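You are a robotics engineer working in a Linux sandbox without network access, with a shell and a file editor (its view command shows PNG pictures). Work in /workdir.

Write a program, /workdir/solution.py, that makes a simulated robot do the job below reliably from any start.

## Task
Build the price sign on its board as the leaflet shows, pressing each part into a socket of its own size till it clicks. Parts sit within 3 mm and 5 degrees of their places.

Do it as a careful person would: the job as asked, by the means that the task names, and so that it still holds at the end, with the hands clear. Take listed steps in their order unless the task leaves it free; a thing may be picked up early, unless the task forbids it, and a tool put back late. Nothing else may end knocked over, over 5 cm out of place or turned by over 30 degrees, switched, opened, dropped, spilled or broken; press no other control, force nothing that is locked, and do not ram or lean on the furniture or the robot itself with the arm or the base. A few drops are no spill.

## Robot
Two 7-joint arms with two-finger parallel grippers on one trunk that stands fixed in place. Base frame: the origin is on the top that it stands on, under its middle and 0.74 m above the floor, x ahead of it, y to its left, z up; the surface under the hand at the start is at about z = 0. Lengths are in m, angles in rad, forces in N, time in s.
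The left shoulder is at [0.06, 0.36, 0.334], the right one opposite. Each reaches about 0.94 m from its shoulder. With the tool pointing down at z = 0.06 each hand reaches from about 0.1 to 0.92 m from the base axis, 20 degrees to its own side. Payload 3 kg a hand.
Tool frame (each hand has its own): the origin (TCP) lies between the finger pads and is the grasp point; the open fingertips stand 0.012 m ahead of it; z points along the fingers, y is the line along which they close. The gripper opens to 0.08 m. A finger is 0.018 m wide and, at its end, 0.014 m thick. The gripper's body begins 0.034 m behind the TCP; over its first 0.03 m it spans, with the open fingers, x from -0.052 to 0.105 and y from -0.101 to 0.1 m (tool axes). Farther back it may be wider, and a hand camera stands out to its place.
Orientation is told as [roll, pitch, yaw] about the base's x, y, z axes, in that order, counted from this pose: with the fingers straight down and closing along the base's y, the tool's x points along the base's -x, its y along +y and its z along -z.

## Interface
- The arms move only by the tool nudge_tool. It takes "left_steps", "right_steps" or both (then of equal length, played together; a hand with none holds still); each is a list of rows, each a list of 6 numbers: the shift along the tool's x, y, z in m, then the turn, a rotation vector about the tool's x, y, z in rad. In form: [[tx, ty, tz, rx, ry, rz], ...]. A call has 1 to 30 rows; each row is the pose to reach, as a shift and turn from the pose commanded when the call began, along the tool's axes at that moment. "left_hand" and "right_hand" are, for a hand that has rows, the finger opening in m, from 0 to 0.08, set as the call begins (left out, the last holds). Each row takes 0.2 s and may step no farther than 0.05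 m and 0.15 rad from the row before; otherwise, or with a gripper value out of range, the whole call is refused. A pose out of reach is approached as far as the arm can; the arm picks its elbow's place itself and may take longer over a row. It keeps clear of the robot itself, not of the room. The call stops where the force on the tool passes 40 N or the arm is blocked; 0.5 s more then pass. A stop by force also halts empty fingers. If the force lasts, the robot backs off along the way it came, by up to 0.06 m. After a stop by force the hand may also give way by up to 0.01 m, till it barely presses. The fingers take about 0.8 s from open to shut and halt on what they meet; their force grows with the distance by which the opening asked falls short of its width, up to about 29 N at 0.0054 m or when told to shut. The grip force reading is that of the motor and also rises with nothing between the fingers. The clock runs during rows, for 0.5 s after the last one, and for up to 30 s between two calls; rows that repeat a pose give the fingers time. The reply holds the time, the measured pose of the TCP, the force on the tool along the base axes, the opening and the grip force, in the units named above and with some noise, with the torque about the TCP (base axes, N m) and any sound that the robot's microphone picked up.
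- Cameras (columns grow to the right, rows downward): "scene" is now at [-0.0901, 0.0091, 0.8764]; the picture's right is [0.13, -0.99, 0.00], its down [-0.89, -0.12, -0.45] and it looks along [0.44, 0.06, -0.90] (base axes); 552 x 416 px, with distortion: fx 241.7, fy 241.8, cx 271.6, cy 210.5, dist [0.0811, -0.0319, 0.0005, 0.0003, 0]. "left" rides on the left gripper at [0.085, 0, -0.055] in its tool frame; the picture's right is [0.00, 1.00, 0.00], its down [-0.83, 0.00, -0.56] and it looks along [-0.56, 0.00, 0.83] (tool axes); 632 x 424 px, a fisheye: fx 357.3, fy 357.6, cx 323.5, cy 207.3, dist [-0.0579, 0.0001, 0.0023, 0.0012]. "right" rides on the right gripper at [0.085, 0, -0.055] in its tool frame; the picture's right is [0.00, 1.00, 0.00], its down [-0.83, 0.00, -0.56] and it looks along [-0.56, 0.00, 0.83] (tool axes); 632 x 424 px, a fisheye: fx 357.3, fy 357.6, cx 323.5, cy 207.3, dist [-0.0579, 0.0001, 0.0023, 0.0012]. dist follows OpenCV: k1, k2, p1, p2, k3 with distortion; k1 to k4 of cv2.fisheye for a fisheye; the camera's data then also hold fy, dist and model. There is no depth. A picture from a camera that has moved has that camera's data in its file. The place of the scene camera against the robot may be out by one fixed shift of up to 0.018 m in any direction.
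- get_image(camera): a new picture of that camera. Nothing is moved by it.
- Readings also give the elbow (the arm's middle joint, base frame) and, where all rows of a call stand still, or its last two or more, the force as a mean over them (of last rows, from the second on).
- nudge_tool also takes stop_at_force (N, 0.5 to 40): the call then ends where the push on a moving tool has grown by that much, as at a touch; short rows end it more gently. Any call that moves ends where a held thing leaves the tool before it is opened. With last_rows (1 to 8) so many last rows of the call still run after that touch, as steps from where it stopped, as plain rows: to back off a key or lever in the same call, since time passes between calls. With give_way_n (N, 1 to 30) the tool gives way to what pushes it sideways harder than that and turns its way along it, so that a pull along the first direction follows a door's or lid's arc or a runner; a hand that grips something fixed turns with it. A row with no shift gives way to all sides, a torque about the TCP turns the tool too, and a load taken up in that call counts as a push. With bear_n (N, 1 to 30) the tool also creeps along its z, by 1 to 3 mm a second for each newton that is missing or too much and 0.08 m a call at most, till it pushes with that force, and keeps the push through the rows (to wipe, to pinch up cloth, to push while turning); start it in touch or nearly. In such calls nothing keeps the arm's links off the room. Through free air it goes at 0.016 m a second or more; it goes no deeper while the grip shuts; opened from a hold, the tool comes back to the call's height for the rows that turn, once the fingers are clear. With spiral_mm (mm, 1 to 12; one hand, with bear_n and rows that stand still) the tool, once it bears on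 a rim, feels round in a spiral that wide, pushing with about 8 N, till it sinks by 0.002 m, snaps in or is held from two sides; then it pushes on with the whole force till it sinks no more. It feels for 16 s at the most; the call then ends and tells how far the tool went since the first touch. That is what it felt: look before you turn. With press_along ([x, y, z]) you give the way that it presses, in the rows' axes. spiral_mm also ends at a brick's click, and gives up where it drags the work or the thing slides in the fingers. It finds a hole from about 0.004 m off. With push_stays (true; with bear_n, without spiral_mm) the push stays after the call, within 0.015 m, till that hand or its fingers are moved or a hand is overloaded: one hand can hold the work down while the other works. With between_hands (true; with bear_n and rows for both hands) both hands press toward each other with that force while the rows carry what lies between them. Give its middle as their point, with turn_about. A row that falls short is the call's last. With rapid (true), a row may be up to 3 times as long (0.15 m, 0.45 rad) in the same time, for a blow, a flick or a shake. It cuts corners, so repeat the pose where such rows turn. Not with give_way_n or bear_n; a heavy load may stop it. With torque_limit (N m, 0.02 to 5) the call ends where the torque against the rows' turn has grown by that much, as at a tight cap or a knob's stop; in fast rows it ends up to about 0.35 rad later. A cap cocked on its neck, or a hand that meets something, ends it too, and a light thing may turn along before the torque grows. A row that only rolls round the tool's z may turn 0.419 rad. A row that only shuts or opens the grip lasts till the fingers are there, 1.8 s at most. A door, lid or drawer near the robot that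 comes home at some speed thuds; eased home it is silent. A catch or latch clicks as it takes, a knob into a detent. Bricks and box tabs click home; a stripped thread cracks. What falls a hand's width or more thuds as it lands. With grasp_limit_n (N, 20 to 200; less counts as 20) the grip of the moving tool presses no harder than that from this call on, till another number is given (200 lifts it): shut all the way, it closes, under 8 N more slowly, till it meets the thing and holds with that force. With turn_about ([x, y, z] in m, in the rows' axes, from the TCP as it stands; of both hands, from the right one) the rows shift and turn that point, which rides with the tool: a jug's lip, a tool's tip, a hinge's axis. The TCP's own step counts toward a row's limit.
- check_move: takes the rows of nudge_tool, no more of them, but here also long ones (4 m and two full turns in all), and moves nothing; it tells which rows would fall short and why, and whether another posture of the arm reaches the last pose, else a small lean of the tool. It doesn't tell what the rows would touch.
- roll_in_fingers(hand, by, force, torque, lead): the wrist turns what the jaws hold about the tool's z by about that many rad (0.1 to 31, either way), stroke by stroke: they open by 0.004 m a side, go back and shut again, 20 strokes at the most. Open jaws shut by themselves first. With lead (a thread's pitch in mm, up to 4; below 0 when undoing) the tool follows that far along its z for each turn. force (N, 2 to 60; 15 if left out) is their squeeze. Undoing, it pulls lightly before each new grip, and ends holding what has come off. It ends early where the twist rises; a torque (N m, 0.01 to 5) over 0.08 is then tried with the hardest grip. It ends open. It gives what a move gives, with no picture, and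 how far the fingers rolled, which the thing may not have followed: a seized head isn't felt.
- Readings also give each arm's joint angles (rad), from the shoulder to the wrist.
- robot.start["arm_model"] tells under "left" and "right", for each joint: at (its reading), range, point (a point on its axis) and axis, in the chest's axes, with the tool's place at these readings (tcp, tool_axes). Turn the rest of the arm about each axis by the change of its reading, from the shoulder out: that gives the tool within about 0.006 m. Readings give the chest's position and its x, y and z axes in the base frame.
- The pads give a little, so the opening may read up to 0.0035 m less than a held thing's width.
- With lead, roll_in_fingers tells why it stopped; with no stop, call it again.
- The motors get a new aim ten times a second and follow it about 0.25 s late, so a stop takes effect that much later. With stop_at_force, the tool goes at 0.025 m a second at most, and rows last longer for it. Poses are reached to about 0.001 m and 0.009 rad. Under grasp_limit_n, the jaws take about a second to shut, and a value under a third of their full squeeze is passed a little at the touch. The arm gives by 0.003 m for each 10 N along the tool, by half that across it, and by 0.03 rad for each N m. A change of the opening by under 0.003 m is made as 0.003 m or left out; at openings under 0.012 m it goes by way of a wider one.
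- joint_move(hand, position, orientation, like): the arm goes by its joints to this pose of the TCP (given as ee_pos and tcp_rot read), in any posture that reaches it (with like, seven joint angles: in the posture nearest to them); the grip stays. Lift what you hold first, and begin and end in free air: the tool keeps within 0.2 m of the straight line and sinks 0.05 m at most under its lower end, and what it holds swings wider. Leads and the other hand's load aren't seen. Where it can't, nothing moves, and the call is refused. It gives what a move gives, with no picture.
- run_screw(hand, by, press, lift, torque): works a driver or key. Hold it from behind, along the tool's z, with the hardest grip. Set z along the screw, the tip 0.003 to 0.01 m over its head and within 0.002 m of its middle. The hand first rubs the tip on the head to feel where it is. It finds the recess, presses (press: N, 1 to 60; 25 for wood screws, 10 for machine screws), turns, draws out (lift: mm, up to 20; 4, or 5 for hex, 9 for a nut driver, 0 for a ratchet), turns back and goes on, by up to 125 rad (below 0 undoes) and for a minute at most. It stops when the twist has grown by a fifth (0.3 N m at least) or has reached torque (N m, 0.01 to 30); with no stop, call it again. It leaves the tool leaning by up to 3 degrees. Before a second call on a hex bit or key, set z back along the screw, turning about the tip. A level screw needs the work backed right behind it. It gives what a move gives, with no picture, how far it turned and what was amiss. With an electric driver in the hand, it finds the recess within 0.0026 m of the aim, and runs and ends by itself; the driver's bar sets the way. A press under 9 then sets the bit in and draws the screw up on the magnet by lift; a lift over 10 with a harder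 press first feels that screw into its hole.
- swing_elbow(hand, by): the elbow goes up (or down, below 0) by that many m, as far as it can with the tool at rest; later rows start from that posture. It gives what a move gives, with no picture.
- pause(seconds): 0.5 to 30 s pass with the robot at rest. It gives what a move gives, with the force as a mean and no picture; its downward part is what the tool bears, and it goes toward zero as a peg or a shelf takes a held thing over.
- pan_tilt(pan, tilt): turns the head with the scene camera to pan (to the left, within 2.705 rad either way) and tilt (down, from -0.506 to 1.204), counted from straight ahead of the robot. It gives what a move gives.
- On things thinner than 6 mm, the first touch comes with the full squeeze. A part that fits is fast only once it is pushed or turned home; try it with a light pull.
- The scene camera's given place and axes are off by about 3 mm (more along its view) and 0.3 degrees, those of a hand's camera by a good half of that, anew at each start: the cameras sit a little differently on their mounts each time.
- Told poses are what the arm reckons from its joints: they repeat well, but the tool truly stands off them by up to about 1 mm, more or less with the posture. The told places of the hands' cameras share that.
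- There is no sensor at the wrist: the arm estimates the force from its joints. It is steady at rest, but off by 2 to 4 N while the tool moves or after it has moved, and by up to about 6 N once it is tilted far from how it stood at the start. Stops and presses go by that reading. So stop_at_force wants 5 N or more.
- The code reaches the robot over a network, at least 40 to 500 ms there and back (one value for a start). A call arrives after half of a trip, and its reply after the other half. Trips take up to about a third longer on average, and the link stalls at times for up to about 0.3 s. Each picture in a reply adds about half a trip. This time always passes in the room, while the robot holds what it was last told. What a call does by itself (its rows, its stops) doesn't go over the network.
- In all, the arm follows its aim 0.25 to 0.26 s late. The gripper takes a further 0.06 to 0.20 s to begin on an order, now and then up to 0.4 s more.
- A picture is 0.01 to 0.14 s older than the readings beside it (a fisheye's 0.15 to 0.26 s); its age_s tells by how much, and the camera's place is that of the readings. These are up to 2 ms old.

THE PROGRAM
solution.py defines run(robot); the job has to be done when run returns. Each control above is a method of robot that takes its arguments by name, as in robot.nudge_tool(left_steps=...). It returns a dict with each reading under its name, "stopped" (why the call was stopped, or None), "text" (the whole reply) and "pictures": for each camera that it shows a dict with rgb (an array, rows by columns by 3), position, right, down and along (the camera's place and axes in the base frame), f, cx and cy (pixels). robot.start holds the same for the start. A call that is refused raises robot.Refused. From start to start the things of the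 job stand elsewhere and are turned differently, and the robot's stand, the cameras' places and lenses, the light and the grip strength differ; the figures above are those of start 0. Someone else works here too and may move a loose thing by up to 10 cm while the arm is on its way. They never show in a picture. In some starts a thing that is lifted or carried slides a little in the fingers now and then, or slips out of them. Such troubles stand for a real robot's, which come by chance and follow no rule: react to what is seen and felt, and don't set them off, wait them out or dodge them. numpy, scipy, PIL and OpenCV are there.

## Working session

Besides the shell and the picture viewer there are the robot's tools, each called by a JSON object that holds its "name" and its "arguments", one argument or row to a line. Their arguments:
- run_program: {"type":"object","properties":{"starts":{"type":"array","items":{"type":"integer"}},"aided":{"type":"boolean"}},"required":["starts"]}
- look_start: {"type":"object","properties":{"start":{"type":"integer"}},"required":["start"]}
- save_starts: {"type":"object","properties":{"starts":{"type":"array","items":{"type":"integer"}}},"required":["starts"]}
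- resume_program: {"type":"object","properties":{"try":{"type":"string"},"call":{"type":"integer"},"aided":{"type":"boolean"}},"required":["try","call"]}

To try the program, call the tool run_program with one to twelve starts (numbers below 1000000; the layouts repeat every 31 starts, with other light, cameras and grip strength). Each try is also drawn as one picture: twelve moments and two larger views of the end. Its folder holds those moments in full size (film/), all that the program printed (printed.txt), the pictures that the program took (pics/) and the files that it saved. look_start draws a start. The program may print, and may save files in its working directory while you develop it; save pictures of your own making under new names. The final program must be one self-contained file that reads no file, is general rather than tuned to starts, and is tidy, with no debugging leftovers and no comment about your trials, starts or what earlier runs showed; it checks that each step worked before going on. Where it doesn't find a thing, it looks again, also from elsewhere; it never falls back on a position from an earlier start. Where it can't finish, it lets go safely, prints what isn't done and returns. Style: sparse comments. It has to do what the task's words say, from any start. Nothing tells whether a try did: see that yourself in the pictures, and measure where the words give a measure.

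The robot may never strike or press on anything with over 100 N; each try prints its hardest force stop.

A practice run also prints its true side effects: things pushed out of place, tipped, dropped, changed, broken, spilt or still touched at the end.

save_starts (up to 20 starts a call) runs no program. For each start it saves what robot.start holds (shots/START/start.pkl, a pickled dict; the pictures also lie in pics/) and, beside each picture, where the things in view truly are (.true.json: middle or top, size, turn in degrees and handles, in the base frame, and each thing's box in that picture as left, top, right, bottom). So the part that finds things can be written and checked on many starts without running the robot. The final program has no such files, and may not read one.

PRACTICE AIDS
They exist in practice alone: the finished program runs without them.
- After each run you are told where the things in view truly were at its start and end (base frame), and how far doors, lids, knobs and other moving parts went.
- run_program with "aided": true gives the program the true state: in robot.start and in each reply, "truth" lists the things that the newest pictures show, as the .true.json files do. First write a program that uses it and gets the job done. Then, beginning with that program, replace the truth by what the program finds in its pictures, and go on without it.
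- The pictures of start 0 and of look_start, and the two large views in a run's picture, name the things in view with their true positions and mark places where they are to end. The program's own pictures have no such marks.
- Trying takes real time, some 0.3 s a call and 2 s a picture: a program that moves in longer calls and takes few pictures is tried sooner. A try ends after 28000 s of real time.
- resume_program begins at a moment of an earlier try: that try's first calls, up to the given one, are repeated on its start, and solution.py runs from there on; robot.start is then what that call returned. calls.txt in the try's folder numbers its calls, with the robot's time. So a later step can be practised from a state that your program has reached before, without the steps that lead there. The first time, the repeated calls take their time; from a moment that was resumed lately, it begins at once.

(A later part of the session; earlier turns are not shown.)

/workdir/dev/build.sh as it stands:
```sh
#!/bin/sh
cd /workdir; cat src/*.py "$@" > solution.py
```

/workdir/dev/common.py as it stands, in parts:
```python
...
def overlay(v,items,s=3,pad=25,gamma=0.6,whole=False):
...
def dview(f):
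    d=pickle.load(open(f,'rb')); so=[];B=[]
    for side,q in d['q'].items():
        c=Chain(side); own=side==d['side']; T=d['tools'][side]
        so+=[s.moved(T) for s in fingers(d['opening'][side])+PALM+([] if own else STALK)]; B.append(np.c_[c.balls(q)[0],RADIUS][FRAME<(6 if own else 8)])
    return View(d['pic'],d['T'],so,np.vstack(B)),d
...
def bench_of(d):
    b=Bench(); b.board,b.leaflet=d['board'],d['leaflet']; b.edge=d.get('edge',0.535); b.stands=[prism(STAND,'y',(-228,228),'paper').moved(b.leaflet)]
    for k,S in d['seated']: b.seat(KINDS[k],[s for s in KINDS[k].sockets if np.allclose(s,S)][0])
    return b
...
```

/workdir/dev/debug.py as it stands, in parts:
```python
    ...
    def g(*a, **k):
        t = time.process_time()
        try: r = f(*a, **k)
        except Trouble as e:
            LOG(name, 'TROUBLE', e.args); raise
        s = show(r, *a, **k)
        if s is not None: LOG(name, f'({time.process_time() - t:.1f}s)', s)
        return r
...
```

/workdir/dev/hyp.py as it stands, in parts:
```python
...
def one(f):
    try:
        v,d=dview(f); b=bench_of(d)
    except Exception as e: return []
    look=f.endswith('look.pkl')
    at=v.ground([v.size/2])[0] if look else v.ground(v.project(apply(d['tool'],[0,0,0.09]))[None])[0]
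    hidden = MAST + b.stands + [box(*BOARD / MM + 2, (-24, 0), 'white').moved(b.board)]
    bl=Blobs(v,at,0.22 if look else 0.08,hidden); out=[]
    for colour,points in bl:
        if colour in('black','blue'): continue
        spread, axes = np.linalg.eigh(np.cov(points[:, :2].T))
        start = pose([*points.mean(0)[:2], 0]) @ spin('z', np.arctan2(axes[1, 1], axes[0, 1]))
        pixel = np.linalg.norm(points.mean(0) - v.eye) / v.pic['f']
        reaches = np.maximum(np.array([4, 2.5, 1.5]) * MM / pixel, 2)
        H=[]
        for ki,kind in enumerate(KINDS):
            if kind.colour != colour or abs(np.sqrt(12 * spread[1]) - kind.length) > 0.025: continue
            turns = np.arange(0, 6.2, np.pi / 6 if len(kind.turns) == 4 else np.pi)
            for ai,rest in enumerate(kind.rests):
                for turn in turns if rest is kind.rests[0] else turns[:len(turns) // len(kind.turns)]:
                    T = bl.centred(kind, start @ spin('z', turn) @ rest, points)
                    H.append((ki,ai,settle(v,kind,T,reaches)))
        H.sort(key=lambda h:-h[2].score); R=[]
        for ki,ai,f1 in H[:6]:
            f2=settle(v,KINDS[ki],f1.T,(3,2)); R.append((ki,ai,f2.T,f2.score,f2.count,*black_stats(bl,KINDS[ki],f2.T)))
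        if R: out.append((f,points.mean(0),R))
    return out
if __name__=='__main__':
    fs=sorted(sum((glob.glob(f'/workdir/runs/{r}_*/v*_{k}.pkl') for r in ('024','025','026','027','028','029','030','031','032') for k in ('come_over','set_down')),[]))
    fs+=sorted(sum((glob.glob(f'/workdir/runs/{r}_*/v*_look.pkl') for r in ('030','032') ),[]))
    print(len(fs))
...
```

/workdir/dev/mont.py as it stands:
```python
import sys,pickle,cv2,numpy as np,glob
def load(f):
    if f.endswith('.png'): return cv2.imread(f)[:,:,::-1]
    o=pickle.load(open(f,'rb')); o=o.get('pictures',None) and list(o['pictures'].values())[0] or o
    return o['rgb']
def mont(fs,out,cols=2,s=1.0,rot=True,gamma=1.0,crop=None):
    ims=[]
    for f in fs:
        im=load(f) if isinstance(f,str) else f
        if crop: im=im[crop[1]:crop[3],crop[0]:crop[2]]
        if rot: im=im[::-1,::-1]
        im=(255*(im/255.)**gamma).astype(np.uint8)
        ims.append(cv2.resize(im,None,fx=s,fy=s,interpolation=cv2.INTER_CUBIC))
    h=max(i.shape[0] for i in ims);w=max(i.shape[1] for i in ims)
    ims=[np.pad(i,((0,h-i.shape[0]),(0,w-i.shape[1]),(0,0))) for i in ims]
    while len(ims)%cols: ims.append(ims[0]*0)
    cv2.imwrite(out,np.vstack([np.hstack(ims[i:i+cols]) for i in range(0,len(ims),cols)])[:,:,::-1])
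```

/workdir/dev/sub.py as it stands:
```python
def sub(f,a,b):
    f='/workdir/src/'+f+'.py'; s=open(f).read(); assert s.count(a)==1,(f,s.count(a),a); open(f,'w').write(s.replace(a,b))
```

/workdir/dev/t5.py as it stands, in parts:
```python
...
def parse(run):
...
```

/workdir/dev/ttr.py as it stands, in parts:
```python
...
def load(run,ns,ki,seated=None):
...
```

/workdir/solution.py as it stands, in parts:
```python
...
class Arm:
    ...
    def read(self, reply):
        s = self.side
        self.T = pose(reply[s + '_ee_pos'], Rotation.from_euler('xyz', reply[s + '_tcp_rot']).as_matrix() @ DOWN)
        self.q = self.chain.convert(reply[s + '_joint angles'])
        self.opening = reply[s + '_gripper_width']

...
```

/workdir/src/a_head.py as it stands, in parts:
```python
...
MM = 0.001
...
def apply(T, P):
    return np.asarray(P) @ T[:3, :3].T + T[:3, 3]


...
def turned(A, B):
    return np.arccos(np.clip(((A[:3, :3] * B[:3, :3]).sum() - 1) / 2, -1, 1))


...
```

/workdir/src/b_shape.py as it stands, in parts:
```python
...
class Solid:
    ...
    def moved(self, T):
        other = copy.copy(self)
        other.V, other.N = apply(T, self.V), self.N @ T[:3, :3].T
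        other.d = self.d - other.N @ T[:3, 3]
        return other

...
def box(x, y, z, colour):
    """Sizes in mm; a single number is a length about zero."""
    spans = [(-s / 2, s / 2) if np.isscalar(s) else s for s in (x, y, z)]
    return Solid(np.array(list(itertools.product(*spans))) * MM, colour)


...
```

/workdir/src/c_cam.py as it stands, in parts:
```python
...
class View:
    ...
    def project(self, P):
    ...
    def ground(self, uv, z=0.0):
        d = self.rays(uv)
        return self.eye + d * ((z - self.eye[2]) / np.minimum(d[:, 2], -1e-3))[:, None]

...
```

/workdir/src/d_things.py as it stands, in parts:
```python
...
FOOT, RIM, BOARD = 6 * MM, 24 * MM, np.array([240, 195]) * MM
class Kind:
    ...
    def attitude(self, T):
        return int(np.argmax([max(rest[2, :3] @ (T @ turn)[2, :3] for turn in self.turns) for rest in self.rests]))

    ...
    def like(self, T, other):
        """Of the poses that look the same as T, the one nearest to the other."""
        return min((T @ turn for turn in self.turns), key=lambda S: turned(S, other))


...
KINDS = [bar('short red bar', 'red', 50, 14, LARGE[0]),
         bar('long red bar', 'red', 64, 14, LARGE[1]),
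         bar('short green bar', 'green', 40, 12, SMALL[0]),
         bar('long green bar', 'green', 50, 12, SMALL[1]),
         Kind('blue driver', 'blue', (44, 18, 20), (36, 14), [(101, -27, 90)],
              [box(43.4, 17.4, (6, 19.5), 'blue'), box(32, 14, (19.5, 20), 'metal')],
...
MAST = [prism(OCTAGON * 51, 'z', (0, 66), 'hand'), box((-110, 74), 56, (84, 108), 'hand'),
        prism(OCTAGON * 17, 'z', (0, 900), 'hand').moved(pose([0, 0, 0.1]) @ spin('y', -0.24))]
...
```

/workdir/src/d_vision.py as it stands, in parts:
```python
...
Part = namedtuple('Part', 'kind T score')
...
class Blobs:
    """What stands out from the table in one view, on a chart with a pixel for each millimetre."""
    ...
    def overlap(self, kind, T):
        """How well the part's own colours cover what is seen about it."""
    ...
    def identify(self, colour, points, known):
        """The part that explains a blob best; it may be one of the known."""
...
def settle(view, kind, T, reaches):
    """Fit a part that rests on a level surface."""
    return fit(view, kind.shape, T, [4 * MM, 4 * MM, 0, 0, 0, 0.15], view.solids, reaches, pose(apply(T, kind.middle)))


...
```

View /workdir/dev/m0.png

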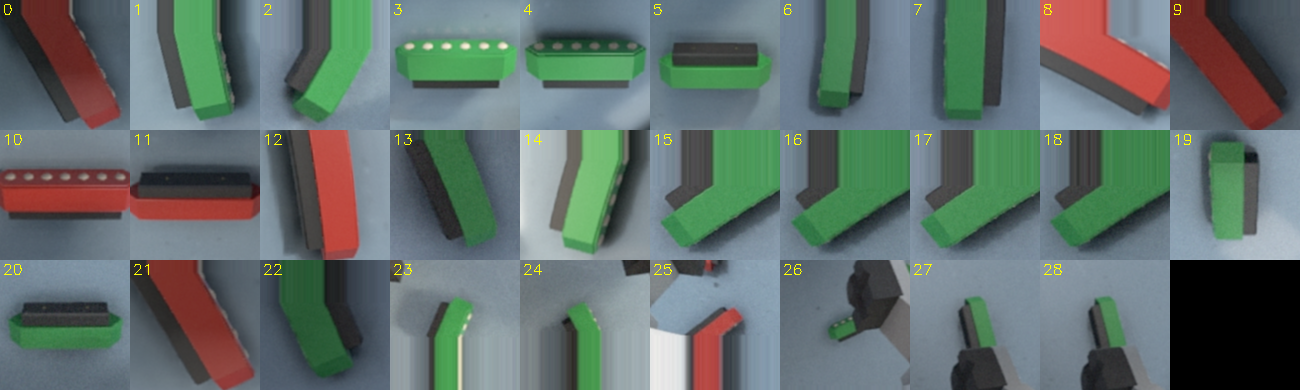

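```bash
cd /workdir/dev; export OMP_NUM_THREADS=1; rm -rf src_v3; cp -r ../src src_v3; python3 - <<'E'
from sub import sub
sub('d_vision',"""        guesses.sort(key=lambda g: -g[1].score)
        guesses = [(kind, settle(self.view, kind, f.T, (3, 2))) for kind, f in guesses[:4]]
        parts = [Part(kind, f.T, f.score * self.overlap(kind, f.T)) for kind, f in guesses]
        return max(parts, key=lambda p: p.score, default=None)
""","""        guesses.sort(key=lambda g: -g[1].score * np.cbrt(g[1].count))  # A longer outline is better proof.
        guesses = [(kind, settle(self.view, kind, f.T, (3, 2))) for kind, f in guesses[:5]]
        parts = [(Part(kind, f.T, f.score * self.overlap(kind, f.T)), f.count) for kind, f in guesses]
        return max(parts, key=lambda p: p[0].score * np.cbrt(p[1]))[0] if parts else None
""")
E
cat > idc.py <<'E'
from common import *
import multiprocessing as mp
def one(f):
    try: v,d=dview(f); b=bench_of(d)
    except Exception as e: return []
    look=f.endswith('look.pkl')
    if not look and len(b.seated)<14: return []
    at=v.ground([v.size/2])[0] if look else v.ground(v.project(apply(d['tool'],[0,0,0.09]))[None])[0]
    hidden = MAST + b.stands + [box(*BOARD / MM + 2, (-24, 0), 'white').moved(b.board)]
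    bl=Blobs(v,at,0.25 if look else 0.08,hidden); out=[]
    for colour,points in bl:
        if colour in('black','blue','yellow'):
            p=bl.identify(colour,points,[])
            out.append((f,points.mean(0),None if p is None else (KINDS.index(p.kind),p.kind.attitude(p.T),p.T,p.score)))
    return out
if __name__=='__main__':
    fs=sorted(sum((glob.glob(f'/workdir/runs/{r}_*/v*_{k}.pkl') for r in ('025','026','030','031','032') for k in ('come_over','set_down')),[]))
    fs+=sorted(sum((glob.glob(f'/workdir/runs/{r}_*/v*_look.pkl') for r in ('031','032') ),[]))
    with mp.Pool(2) as p: res=sum(p.map(one,fs,8),[])
    pickle.dump(res,open(sys.argv[1],'wb')); print(len(res))
E
time python3 idc.py new.pkl; time SRC=/workdir/dev/src_v3 python3 idc.py old.pkl
```

```text
546
546
real	2m51.995s
user	5m23.413s
sys	0m2.253s

real	2m36.150s
user	5m0.378s
sys	0m2.016s
```

```bash
cd /workdir/dev; export OMP_NUM_THREADS=1; python3 - <<'E'
from common import *
A,B=pickle.load(open('old.pkl','rb')),pickle.load(open('new.pkl','rb'))
ims=[]
for (f,c,a),(_,_,b) in zip(A,B):
    if a is None or b is None: continue
    if max(a[3],b[3])<0.35: continue
    k=KINDS[a[0]]
    if a[1]!=b[1] or turned(k.like(b[2],a[2]),a[2])>0.15 or (a[3]>0.35)!=(b[3]>0.35):
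        print(len(ims)//2,f[14:],k.name,a[1],'%.2f'%a[3],'->',b[1],'%.2f'%b[3])
        v,d=dview(f)
        for r in (a,b):
            try: im=overlay(v,[(k.shape,r[2],v.solids)],s=3,pad=15)
            except Exception: im=np.zeros((10,10,3),np.uint8)
            s=200/max(im.shape); im=cv2.resize(im,None,fx=s,fy=s,interpolation=cv2.INTER_AREA); im=cv2.copyMakeBorder(im,0,205-im.shape[0],0,205-im.shape[1],0); cv2.putText(im,str(len(ims)//2),(2,14),0,0.5,(255,0,0),1); ims.append(im)
while len(ims)%6 or not ims: ims.append(np.zeros((205,205,3),np.uint8))
cv2.imwrite('m0.png',np.vstack([np.hstack(ims[i:i+6]) for i in range(0,len(ims),6)])[...,::-1])
E
python3 t1.py 032_start100 0.062 -0.22 412 419 428 | grep -- '->'
```

```text
  -> long green bar/0 [  61.82 -221.86    6.  ] -140 s=0.69
  -> long green bar/0 [  61.74 -222.2     6.  ] -140 s=0.63
  -> long green bar/0 [  62.32 -221.3     6.  ] -140 s=0.64
```

View /workdir/dev/m0.png

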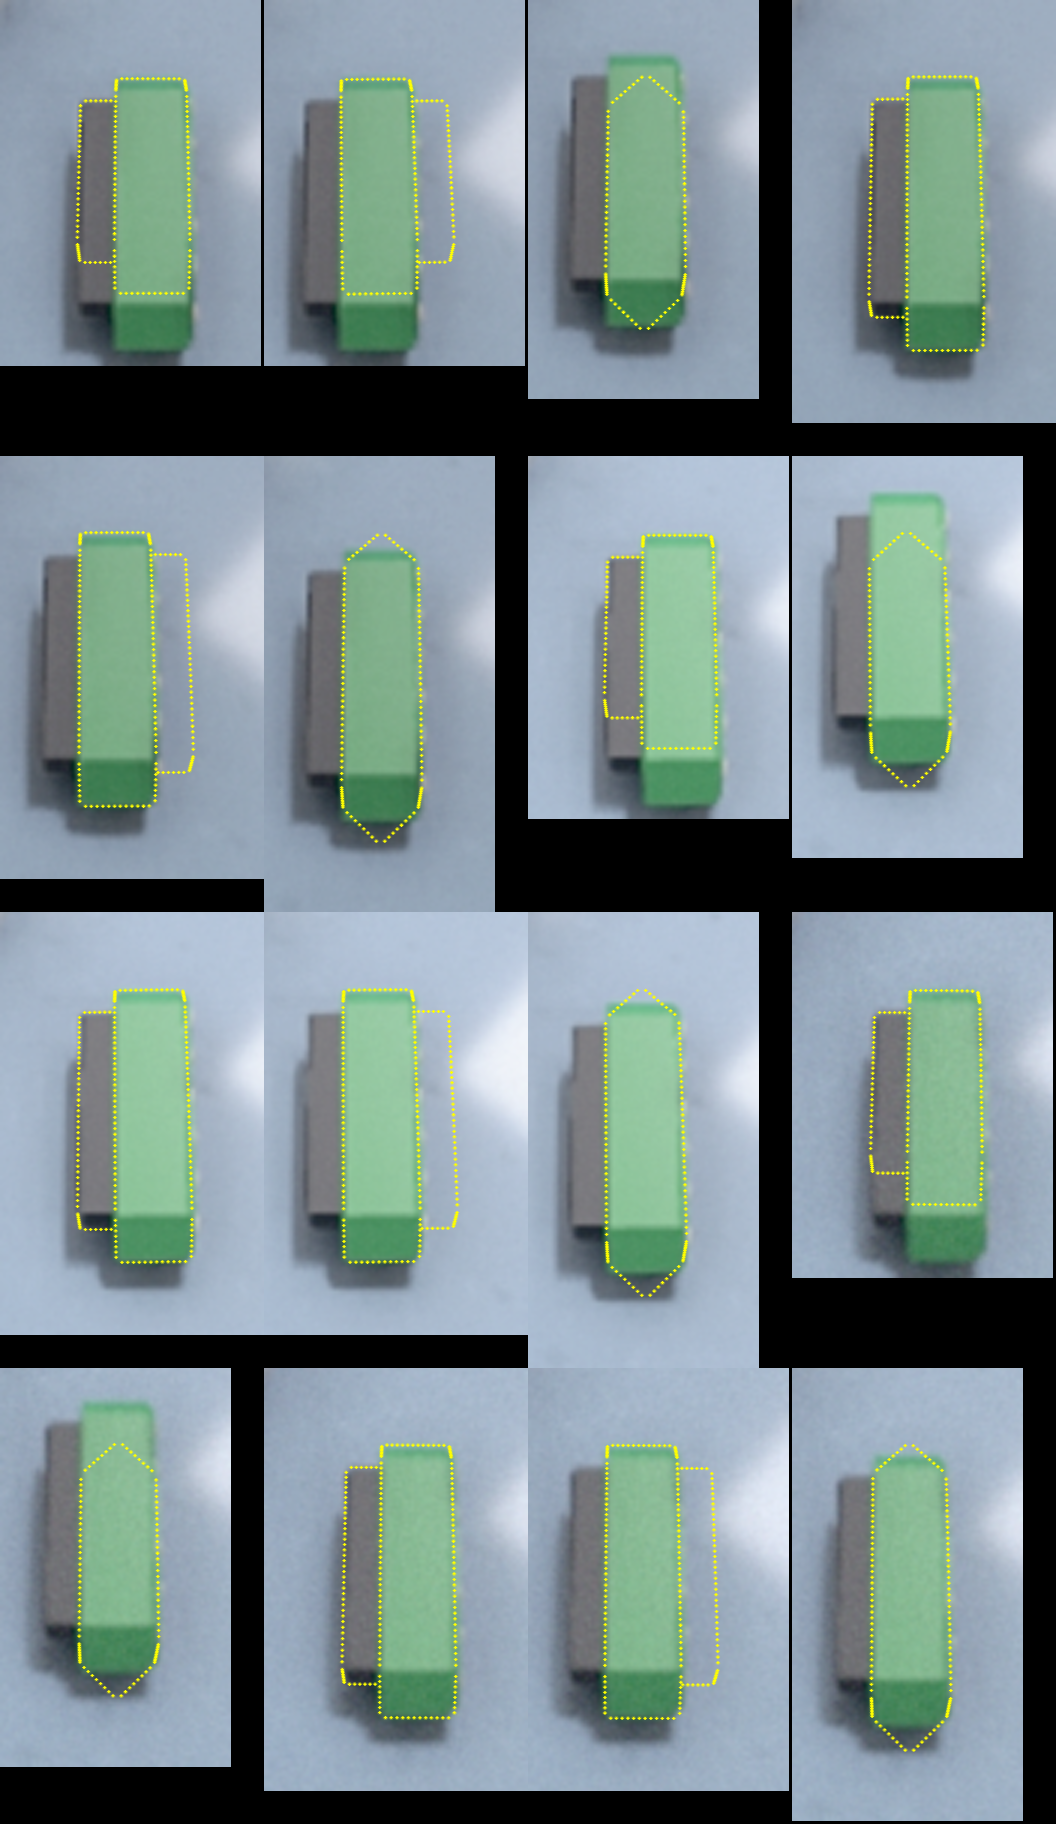

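```bash
cd /workdir/dev; export OMP_NUM_THREADS=1; python3 ends.py '032_*' | tail -15; python3 clicks.py '032_*' | tail -15; cat ends.py clicks.py
```

```text
032_start106 525 p=[ 297.2 -103.7   39.1] it sank and bears again, or is held from two sides [-0.0026, 0.0001, -0.0056] | [(1, 'F=[-1.4, -0.4, 2.3]', 'stop', 'SNAP')]
032_start109 505 p=[294.6  50.2  41.6] it sank and bears again, or is held from two sides [-0.0042, 0.0011, -0.0026] | []
032_start109 513 p=[296.9  50.2  43.2] it sank and bears again, or is held from two sides [-0.0012, -0.0002, -0.0002] | []
032_start113 190 p=[317.2  -1.4  39.1] it sank and bears again, or is held from two sides [-0.0006, 0.0003, -0.0001] | [(1, 'F=[0.0, -0.7, 4.5]', 'stop', 'SNAP')]
032_start113 484 p=[190.9  31.5  39.3] it sank and bears again, or is held from two sides [-0.0004, -0.0008, -0.0042] | [(1, 'F=[-1.3, -2.0, 0.3]', 'stop', 'SNAP')]
032_start114 149 p=[412.   87.3  39.5] it sank and bears again, or is held from two sides [-0.0004, 0.0002, -0.004] | [(1, 'F=[0.0, 0.6, 1.2]', 'stop', ''), (2, 'F=[0.9, -0.7, 0.6]', '', 'SNAP')]
032_start114 367 p=[390.2  28.4  39.7] it sank and bears again, or is held from two sides [-0.0004, 0.0003, -0.0027] | [(1, 'F=[1.7, -1.4, 1.5]', 'stop', 'SNAP')]
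032_start114 446 p=[337.  -18.8  43.1] it sank and bears again, or is held from two sides [-0.0003, -0.001, -0.001] | [(1, 'F=[-1.2, 0.9, -0.2]', 'stop', 'SNAP')]
032_start114 536 p=[369.2 -54.   43.3] ? [-0.0026, 0.0013, -0.0013] | [(8, 'F=[1.2, -2.0, 3.4]', 'stop', 'SNAP')]
032_start117 159 p=[242.5 -54.6  39.8] it sank and bears again, or is held from two sides [0.0, 0.0001, -0.0036] | [(1, 'F=[-2.0, 0.8, 0.3]', 'stop', 'SNAP')]
032_start121 564 p=[241.9 206.3  37.3] the force on the tool passed its limit at 40 N (th [0.0002, 0.0014, -0.0048] | [(1, 'F=[-1.4, -3.0, 9.0]', 'stop', ''), (7, 'F=[1.5, 0.3, 1.4]', 'stop', 'SNAP')]
032_start122 210 p=[341.2  39.   37.3] it sank and bears again, or is held from two sides [-0.0006, -0.0005, -0.003] | [(1, 'F=[0.1, -0.5, 2.2]', 'stop', ''), (7, 'F=[-0.1, 0.7, 2.8]', 'stop', 'SNAP')]
032_start122 259 p=[273.2  92.1  37.9] it sank and bears again, or is held from two sides [-0.0004, -0.0005, -0.0043] | [(1, 'F=[-4.8, -1.9, 4.4]', 'stop', 'SNAP')]
032_start98 224 p=[338.   93.3  38.9] it sank and bears again, or is held from two sides [-0.0017, 0.0001, -0.0012] | [(1, 'F=[-0.9, 0.8, -1.0]', 'stop', ''), (2, 'F=[-0.2, 0.6, -0.7]', '', 'SNAP')]
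219 195
from common import *
ims=[]
for run in sorted(glob.glob(f'/workdir/runs/{sys.argv[1]}')):
    v,d=dview(sorted(glob.glob(run+'/v*_confirm.pkl'))[-1]); im=(255*(v.rgb/255)**0.6).astype(np.uint8).copy(); cv2.putText(im,run[-3:],(5,20),0,0.7,(255,255,0),2); ims.append(cv2.resize(im,None,fx=0.75,fy=0.75,interpolation=cv2.INTER_AREA))
while len(ims)%4: ims.append(ims[0]*0)
cv2.imwrite('/workdir/dev/m0.png',np.vstack([np.hstack(ims[i:i+4]) for i in range(0,len(ims),4)])[...,::-1])
import re,glob,sys
tot=ok=0
for f in sorted(sum((glob.glob(f'/workdir/runs/{p}/log.txt') for p in sys.argv[1:]),[])):
    L=[l for l in open(f) if re.match(r'\d+ \[',l)]
    for i,l in enumerate(L):
        if 'spiral_mm' in l:
            tot+=1
            if 'snap' in l: ok+=1; continue
            print(f.split('/')[3],l.split()[0], re.search(r'p=\[[^\]]*\]',l)[0], (re.search(r'hand\): ([^;]*)',l) or '??')[1][:50], (re.search(r'first touch: (\[[^\]]*\])',l) or '??')[1], '|', [(j,re.search(r'F=\[[^\]]*\]',L[i+j])[0] if 'F=' in L[i+j] else '', 'stop'*('stopped' in L[i+j]),'SNAP'*('snap' in L[i+j])) for j in range(1,min(10,len(L)-i)) if 'stop_at_force\': 2' in L[i+j] or 'snap' in L[i+j]])
print(tot,ok)
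```

View /workdir/dev/m0.png

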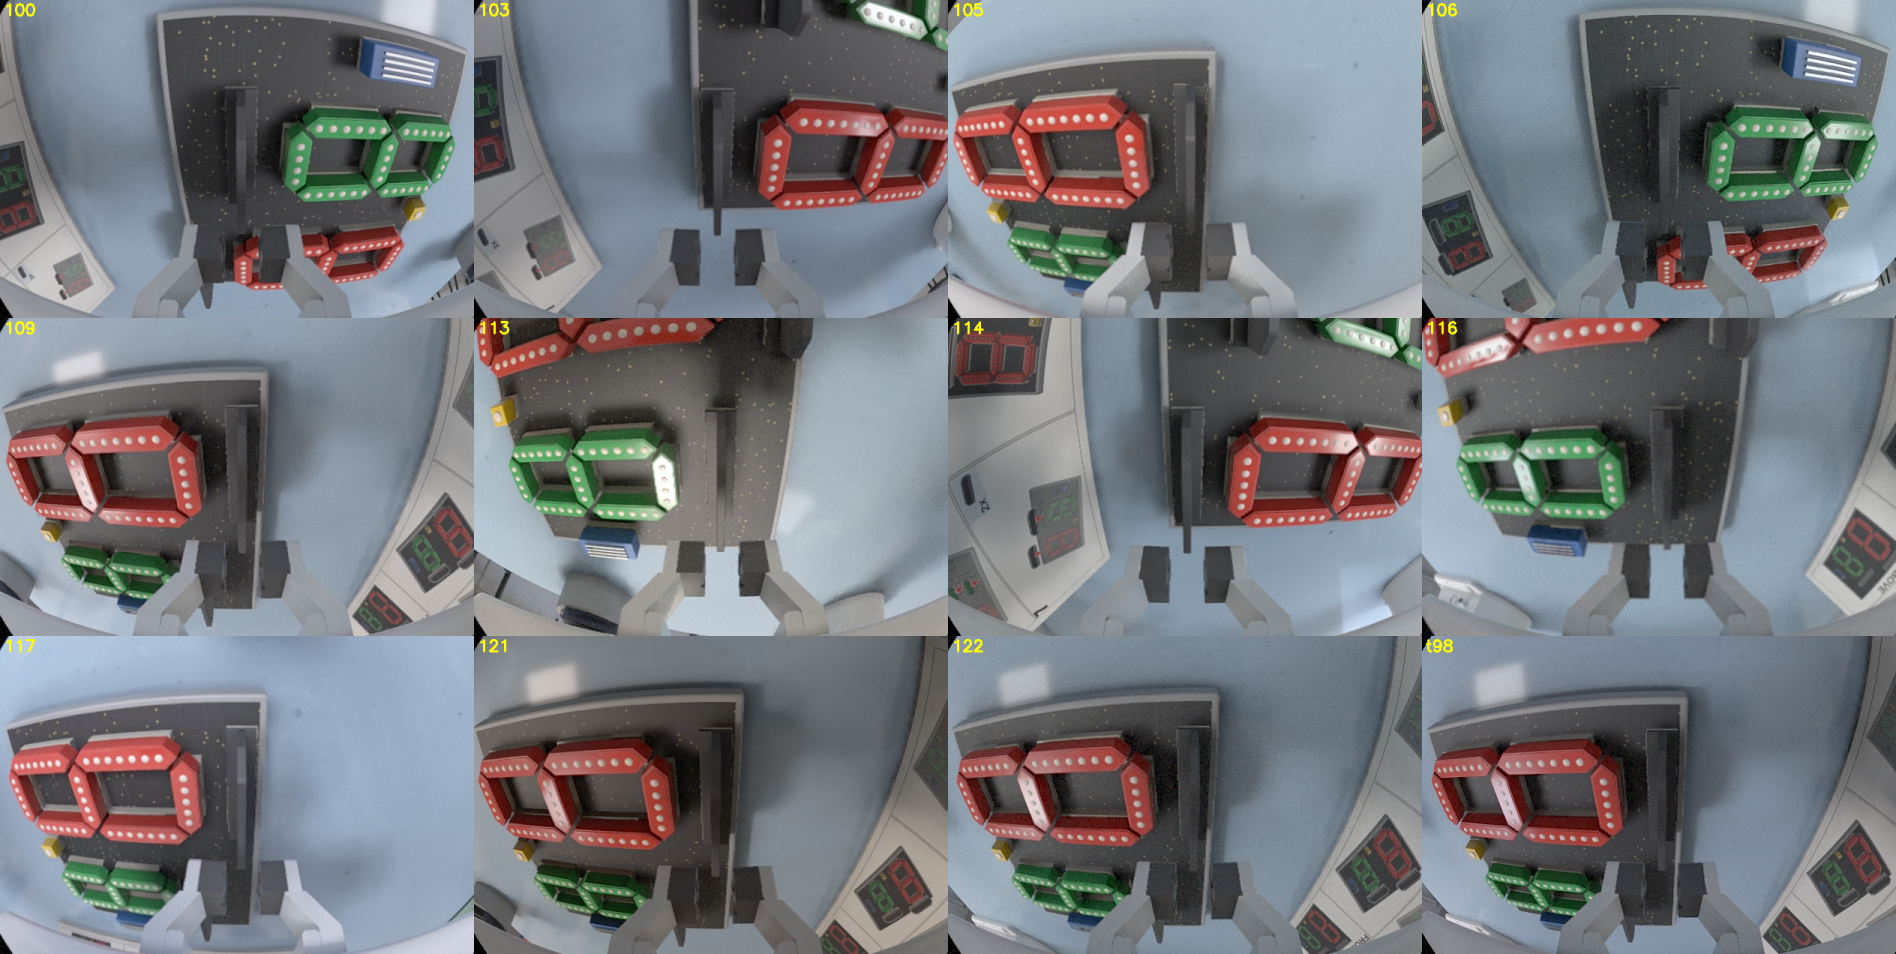

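```bash
cd /workdir; cat src/a_head.py src/g_hand.py; head -c 1500 runs/032_start100/calls.txt; ls runs/032_start100/pics | tail -4;  ls runs/032_start100/film
```

```text
"""Build the price sign: find the parts, turn them upright from hand to hand, press them home."""
import contextlib
import copy
import itertools
from collections import namedtuple

import cv2
import numpy as np
from scipy import ndimage
from scipy.spatial import ConvexHull
from scipy.spatial.distance import cdist
from scipy.spatial.transform import Rotation

MM = 0.001
UP = np.array([0.0, 0.0, 1.0])
DOWN = np.diag([-1.0, 1.0, -1.0])


def unit(v):
    v = np.asarray(v, float)
    return v / (np.linalg.norm(v, axis=-1, keepdims=True) + 1e-12)


def pose(p=(0, 0, 0), R=None):
    T = np.eye(4)
    T[:3, 3] = p
    if R is not None:
        T[:3, :3] = R
    return T


def spin(axis, angle):
    return pose(R=Rotation.from_rotvec(np.eye(3)['xyz'.index(axis)] * angle).as_matrix())


def twist(v):
    return pose(v[:3], Rotation.from_rotvec(v[3:]).as_matrix())


def untwist(T):
    return np.r_[T[:3, 3], Rotation.from_matrix(T[:3, :3]).as_rotvec()]


def inv(T):
    return pose(-T[:3, :3].T @ T[:3, 3], T[:3, :3].T)


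def apply(T, P):
    return np.asarray(P) @ T[:3, :3].T + T[:3, 3]


def shifted(T, v):
    return pose(v) @ T


def nudged(T, step):
    """A level pose moved by x, y and a turn on the spot."""
    return shifted(T, [step[0], step[1], 0]) @ spin('z', step[2])


def aimed(p, z, x):
    z = unit(z)
    x = unit(np.asarray(x, float) - z * np.dot(x, z))
    return pose(p, np.c_[x, np.cross(z, x), z])


def turned(A, B):
    return np.arccos(np.clip(((A[:3, :3] * B[:3, :3]).sum() - 1) / 2, -1, 1))


def apart(A, B):
    return np.linalg.norm(A[:3, 3] - B[:3, 3])


# ---------------------------------------------------------------- moving an arm

class Trouble(Exception):
    """A step didn't work. The second argument, if any, is the place to look at next."""


class Dropped(Trouble):
    pass


Held = namedtuple('Held', 'kind T grip')


class Arm:
    def __init__(self, robot, side):
        self.robot, self.side, self.chain = robot, side, Chain(side)
        self.load, self.other, self.mount, self.calibrated = None, None, LENS, False
        self.clicked, self.stopped, self.snags = False, False, []
        self.read(robot.start)

    def read(self, reply):
        s = self.side
        self.T = pose(reply[s + '_ee_pos'], Rotation.from_euler('xyz', reply[s + '_tcp_rot']).as_matrix() @ DOWN)
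        self.q = self.chain.convert(reply[s + '_joint angles'])
        self.opening = reply[s + '_gripper_width']

    def call(self, name, **arguments):
        reply = getattr(self.robot, name)(**arguments)
        self.stopped = bool(reply['stopped'])
        self.clicked |= any(word in str(reply.get('heard')) for word in ('snap', 'click'))
        for arm in (self, self.other):
            arm.read(reply)
        for arm in (self, self.other):
            told = f'({arm.side} hand): the held thing left' in str(reply['stopped'])
            if arm.load is not None and (told or arm.opening < arm.load.grip.width / 2):
                kind, arm.load = arm.load.kind, None
                raise Dropped(f'the {kind.name} slipped out', arm.T[:3, 3] * [1, 1, 0])

    @property
    def held_at(self):
        return self.T @ self.load.T

    def body(self):
        return body(self.chain, self.q, self.skin())

    def stump(self):
        """The pieces of this arm that cannot get out of the way."""
        column = [(0, 0, z, radius) for z, radius in ((0.165, 0.064), (0.225, 0.07), (0.29, 0.085), (0.333, 0.09))]
        return Body(np.vstack([BALLS[FRAME == 0, 1:], column]) + [*self.chain.base, 0], np.array([[0, 0, 9.0, 0]]))

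    def skin(self):
        return skin(self.opening, None if self.load is None else apply(self.load.T, self.load.kind.shape.V))

    def slide(self, *poses, speed=0.12, **how):
        """Move the tool on straight lines through these poses; tells whether it got there."""
        path = [self.T]
        for T in poses:
            path += line(path[-1], T, 0.2 * speed)[1:]
        for i in range(1, len(path), 30):
            self.rows([untwist(inv(self.T) @ T).tolist() for T in path[i:i + 30]], **how)
            if self.stopped:
                return False
        return apart(self.T, path[-1]) < 2.5 * MM and turned(self.T, path[-1]) < 0.04

    def rows(self, rows, **how):
        self.call('nudge_tool', **{self.side + '_steps': rows}, **how)

    def still(self, count, **how):
        self.rows([[0.0] * 6] * count, **how)

    def jaws(self, opening):
        if abs(opening - self.opening) > 1.5 * MM:
            self.still(3, **{self.side + '_hand': float(min(opening, 0.08))})

    def grasp(self, width):
        """Shut the fingers; tells whether they met a thing of this width."""
        self.still(5, **{self.side + '_hand': 0.0})
        for _ in range(2):
            if self.opening > width + 2 * MM:
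                self.still(3)
        return max(width - 4 * MM, width / 2) < self.opening < width + 2 * MM

    def bear(self, force, **how):
        self.still(3, bear_n=force, press_along=(-self.T[2, :3]).tolist(), **how)

    def release(self, opening):
        self.load = None
        self.jaws(opening)

    def rise(self, by):
        return self.slide(shifted(self.T, UP * by))

    def joint_move(self, q):
        T = self.chain.tool(q)
        self.call('joint_move', hand=self.side, position=T[:3, 3].tolist(), like=self.chain.convert(q).tolist(),
                  orientation=Rotation.from_matrix(T[:3, :3] @ DOWN).as_euler('xyz').tolist())

    def swing(self, q, halvings=3):
        """Go straight to a posture, in shorter steps if the robot refuses, and back again if it meets something."""
        start = self.q
        try:
            self.joint_move(q)
        except self.robot.Refused:
            if abs(q - start).max() < 0.25:
                return self.slide(self.chain.tool(q), stop_at_force=12)
            return halvings > 0 and all(self.swing(v, halvings - 1) for v in ((start + q) / 2, q))
        if not self.stopped:
            return True
        with contextlib.suppress(self.robot.Refused):
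            self.joint_move(start)
        return False

    def run_along(self, path):
        """Swing through these postures; gives up if the arm ends off the way that was found clear."""
        stops = [q for a, b in zip([self.q] + path, path) for q in legs(self.chain, a, b)]
        return all(self.swing(q) and (q is stops[-1] or abs(self.q - q).max() < 0.16) for q in stops)

    def travel(self, Q, cost, clutter, fence):
        """Go to the cheapest of these postures to which there is a way; returns its index, or None.
        A load stays within the fence if it can."""
        other, hand = self.other.body(), self.skin()
        cost = cost + effort(Q, self.q) + 99 * (link_slack(self.chain, Q, clutter, other) < -0.012)
        cost = cost + 20 * np.maximum(UPRIGHT_ARM - abs(Q[:, 1]), 0)

        def room(V):
            return slack(self.chain, V, clutter, hand, other)

        def fenced(goal):
            limit = min(fence(self.chain.frames([self.q, goal])[0][:, 8]).min() - 0.02, 0)
            return lambda V: np.minimum(room(V), fence(self.chain.frames(V)[0][:, 8]) - limit)

        for attempt in range(5):
            if cost.min() > 90:
                break
            best, tries = cost.argmin(), 200 + 100 * attempt
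            path = self.load and route(self.chain, self.q, Q[best], fenced(Q[best]), 2 * tries)
            path = path or route(self.chain, self.q, Q[best], room, tries)
            if path and self.run_along(path):
                return best
            cost = cost + 1.5 * (effort(Q, Q[best]) < 0.6)
            self.snags += [self.chain.tool(Q[best])] * (attempt == 0)
        return None

    def view(self):
        other = self.other
        solids = [s.moved(self.T) for s in fingers(self.opening) + PALM]
        solids += [s.moved(other.T) for s in fingers(other.opening) + PALM + STALK]
        balls = np.vstack([self.body().links[FRAME[~IN_HAND] < 6], other.body().links])
        view = View(self.robot.get_image(camera=self.side)['pictures'][self.side], self.T @ self.mount, solids, balls)
        if not self.calibrated and self.opening > 0.079:
            self.calibrate(view)
        return view

    def calibrate(self, view):
        """Find where the camera sits from the open finger pads in its picture."""
        guesses = [self.T @ pose(np.array([0.83, 0, 0.56]) * k * MM) for k in (-2, 0, 2)]
        best = max((fit(view, OPEN_PADS, T, [2 * MM] * 3 + [1e-3] * 3, reaches=(12, 8, 5, 3, 2, 2)) for T in guesses),
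                   key=lambda f: f.score)
        if best.score > 0.75:
            self.mount, self.calibrated = inv(best.T) @ view.T, True
            view.T = self.T @ self.mount
1 1.5 s nudge_tool
2 3.0 s nudge_tool
3 6.8 s joint_move
4 7.0 s get_image
5 9.5 s joint_move
6 9.7 s get_image
7 12.7 s joint_move
8 12.8 s get_image
9 15.8 s joint_move
10 15.9 s get_image
11 18.5 s joint_move
12 20.3 s joint_move
13 20.5 s get_image
14 23.0 s joint_move
15 23.1 s get_image
16 26.0 s joint_move
17 26.1 s get_image
18 29.2 s joint_move
19 29.4 s get_image
20 53.9 s joint_move
21 55.9 s joint_move
22 57.5 s nudge_tool
23 57.7 s get_image
24 59.4 s nudge_tool
25 61.5 s nudge_tool
26 63.4 s nudge_tool
27 64.7 s nudge_tool
28 68.2 s joint_move
29 69.9 s nudge_tool
30 72.5 s joint_move
31 74.1 s joint_move
32 74.3 s get_image
33 75.3 s nudge_tool
34 76.7 s nudge_tool
35 78.8 s nudge_tool
36 80.3 s nudge_tool
37 81.4 s nudge_tool
38 83.8 s joint_move
39 86.4 s joint_move
40 89.2 s joint_move
41 89.4 s get_image
42 90.5 s nudge_tool
43 92.0 s nudge_tool
44 92.2 s get_image
45 93.3 s nudge_tool
46 96.3 s nudge_tool
47 97.8 s nudge_tool
48 98.8 s nudge_tool
49 99.0 s get_image
50 100.9 s joint_move
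51 103.9 s joint_move
52 105.6 s nudge_tool
53 105.8 s get_image
54 107.7 s nudge_tool
55 109.8 s nudge_tool
56 110.7 s nudge_tool
57 112.8 s nudge_tool
58 114.1 s nudge_tool
59 116.0 s joint_move
60 117.6 s joint_move
61 119.3 s nudge_tool
62 120.8 s joint_move
63 122.6 s joint_move
64 125.2 s joint_move
65 125.4 s get_image
66 126.4 s nudge_tool
67 127.9 s nudge_tool
68 130.2 s nudge_tool
69 131.7 s nudge_tool
70 133.5 s nudge_tool
71 135.6 s joint_move
72 137.1 s joint_739_right.json
739_right.png
744_right.json
744_right.png
00_0s.png
01_59s.png
02_92s.png
03_146s.png
04_202s.png
05_294s.png
06_405s.png
07_557s.png
08_728s.png
09_897s.png
10_1047s.png
11_1166s.png
```

```bash
cd /workdir; dev/build.sh; python3 -c "
import ast;s=open('solution.py').read();ast.parse(s);print(len(s.splitlines()),max(map(len,s.splitlines())))"; grep -nE "open\(|pickle|truth|import |print\(" solution.py; grep -nE "#" solution.py | grep -v -- '----' | cut -c1-150; export OMP_NUM_THREADS=1; cd dev; timeout 250 python3 fake.py 7 21 2>&1 | tail -5
```

```text
2153 120
2:import contextlib
3:import copy
4:import itertools
5:from collections import namedtuple
7:import cv2
8:import numpy as np
9:from scipy import ndimage
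10:from scipy.spatial import ConvexHull
11:from scipy.spatial.distance import cdist
12:from scipy.spatial.transform import Rotation
2121:                print('Trying again:', trouble.args[0])
2133:                print('Trying again:', trouble.args[0])
2150:        print(trouble.args[0])
2153:    print('Not done: ' + ', '.join(missing) if missing else 'The sign is built.')
322:# A part's frame: origin under its black foot, x along its length, z up as it sits in its socket.
342:        self.shape.solids += trim  # It hides edges, but bears nothing.
376:# In the leaflet's order; sockets in mm and degrees from the board's middle.
395:# The board's frame lies at the top of its rims.
407:# Points of the hand, and how far the robot keeps each from the axis of an arm's foot.
410:# The leaflet's frame lies in the middle of its lower edge, x pointing to its back.
642:        guesses.sort(key=lambda g: -g[1].score * np.cbrt(g[1].count))  # A longer outline is better proof.
834:        # Black plastic is warmer than the blue table in shadow. Dim rims show as ridges.
902:UPRIGHT_ARM = 0.1  # With less lean in the second joint, the first and third may end anywhere.
903:# Balls that cover the right arm and, mirrored, the left: frame (0 is the base, 8 the tool), x, y, z, radius.
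1161:# G is the tool's pose in the part's frame.
1166:# Tilts of the hand, camera up, with the lift that each needs to keep the hand's body off the table.
1466:        self.missed = []  # The widths of grips that failed since the last part went home.
1467:        self.presses = 0  # Pressing and lifting take turns on a part that lies over its socket.
7 30s moves 166 short 0 max 8.1 {'detour': 5, 'long red [102.  20.] g1.5': 1, 'long gree[  63. -222.] g1.4': 1, 'long gree[ 138. -440.] g3.9': 1}  
21 28s moves 155 short 0 max 4.8 {'short red[173. 265.] g1.4': 1, 'detour': 3, 'shift [-11.    19.05   0.  ] at 17 True': 1}  
```

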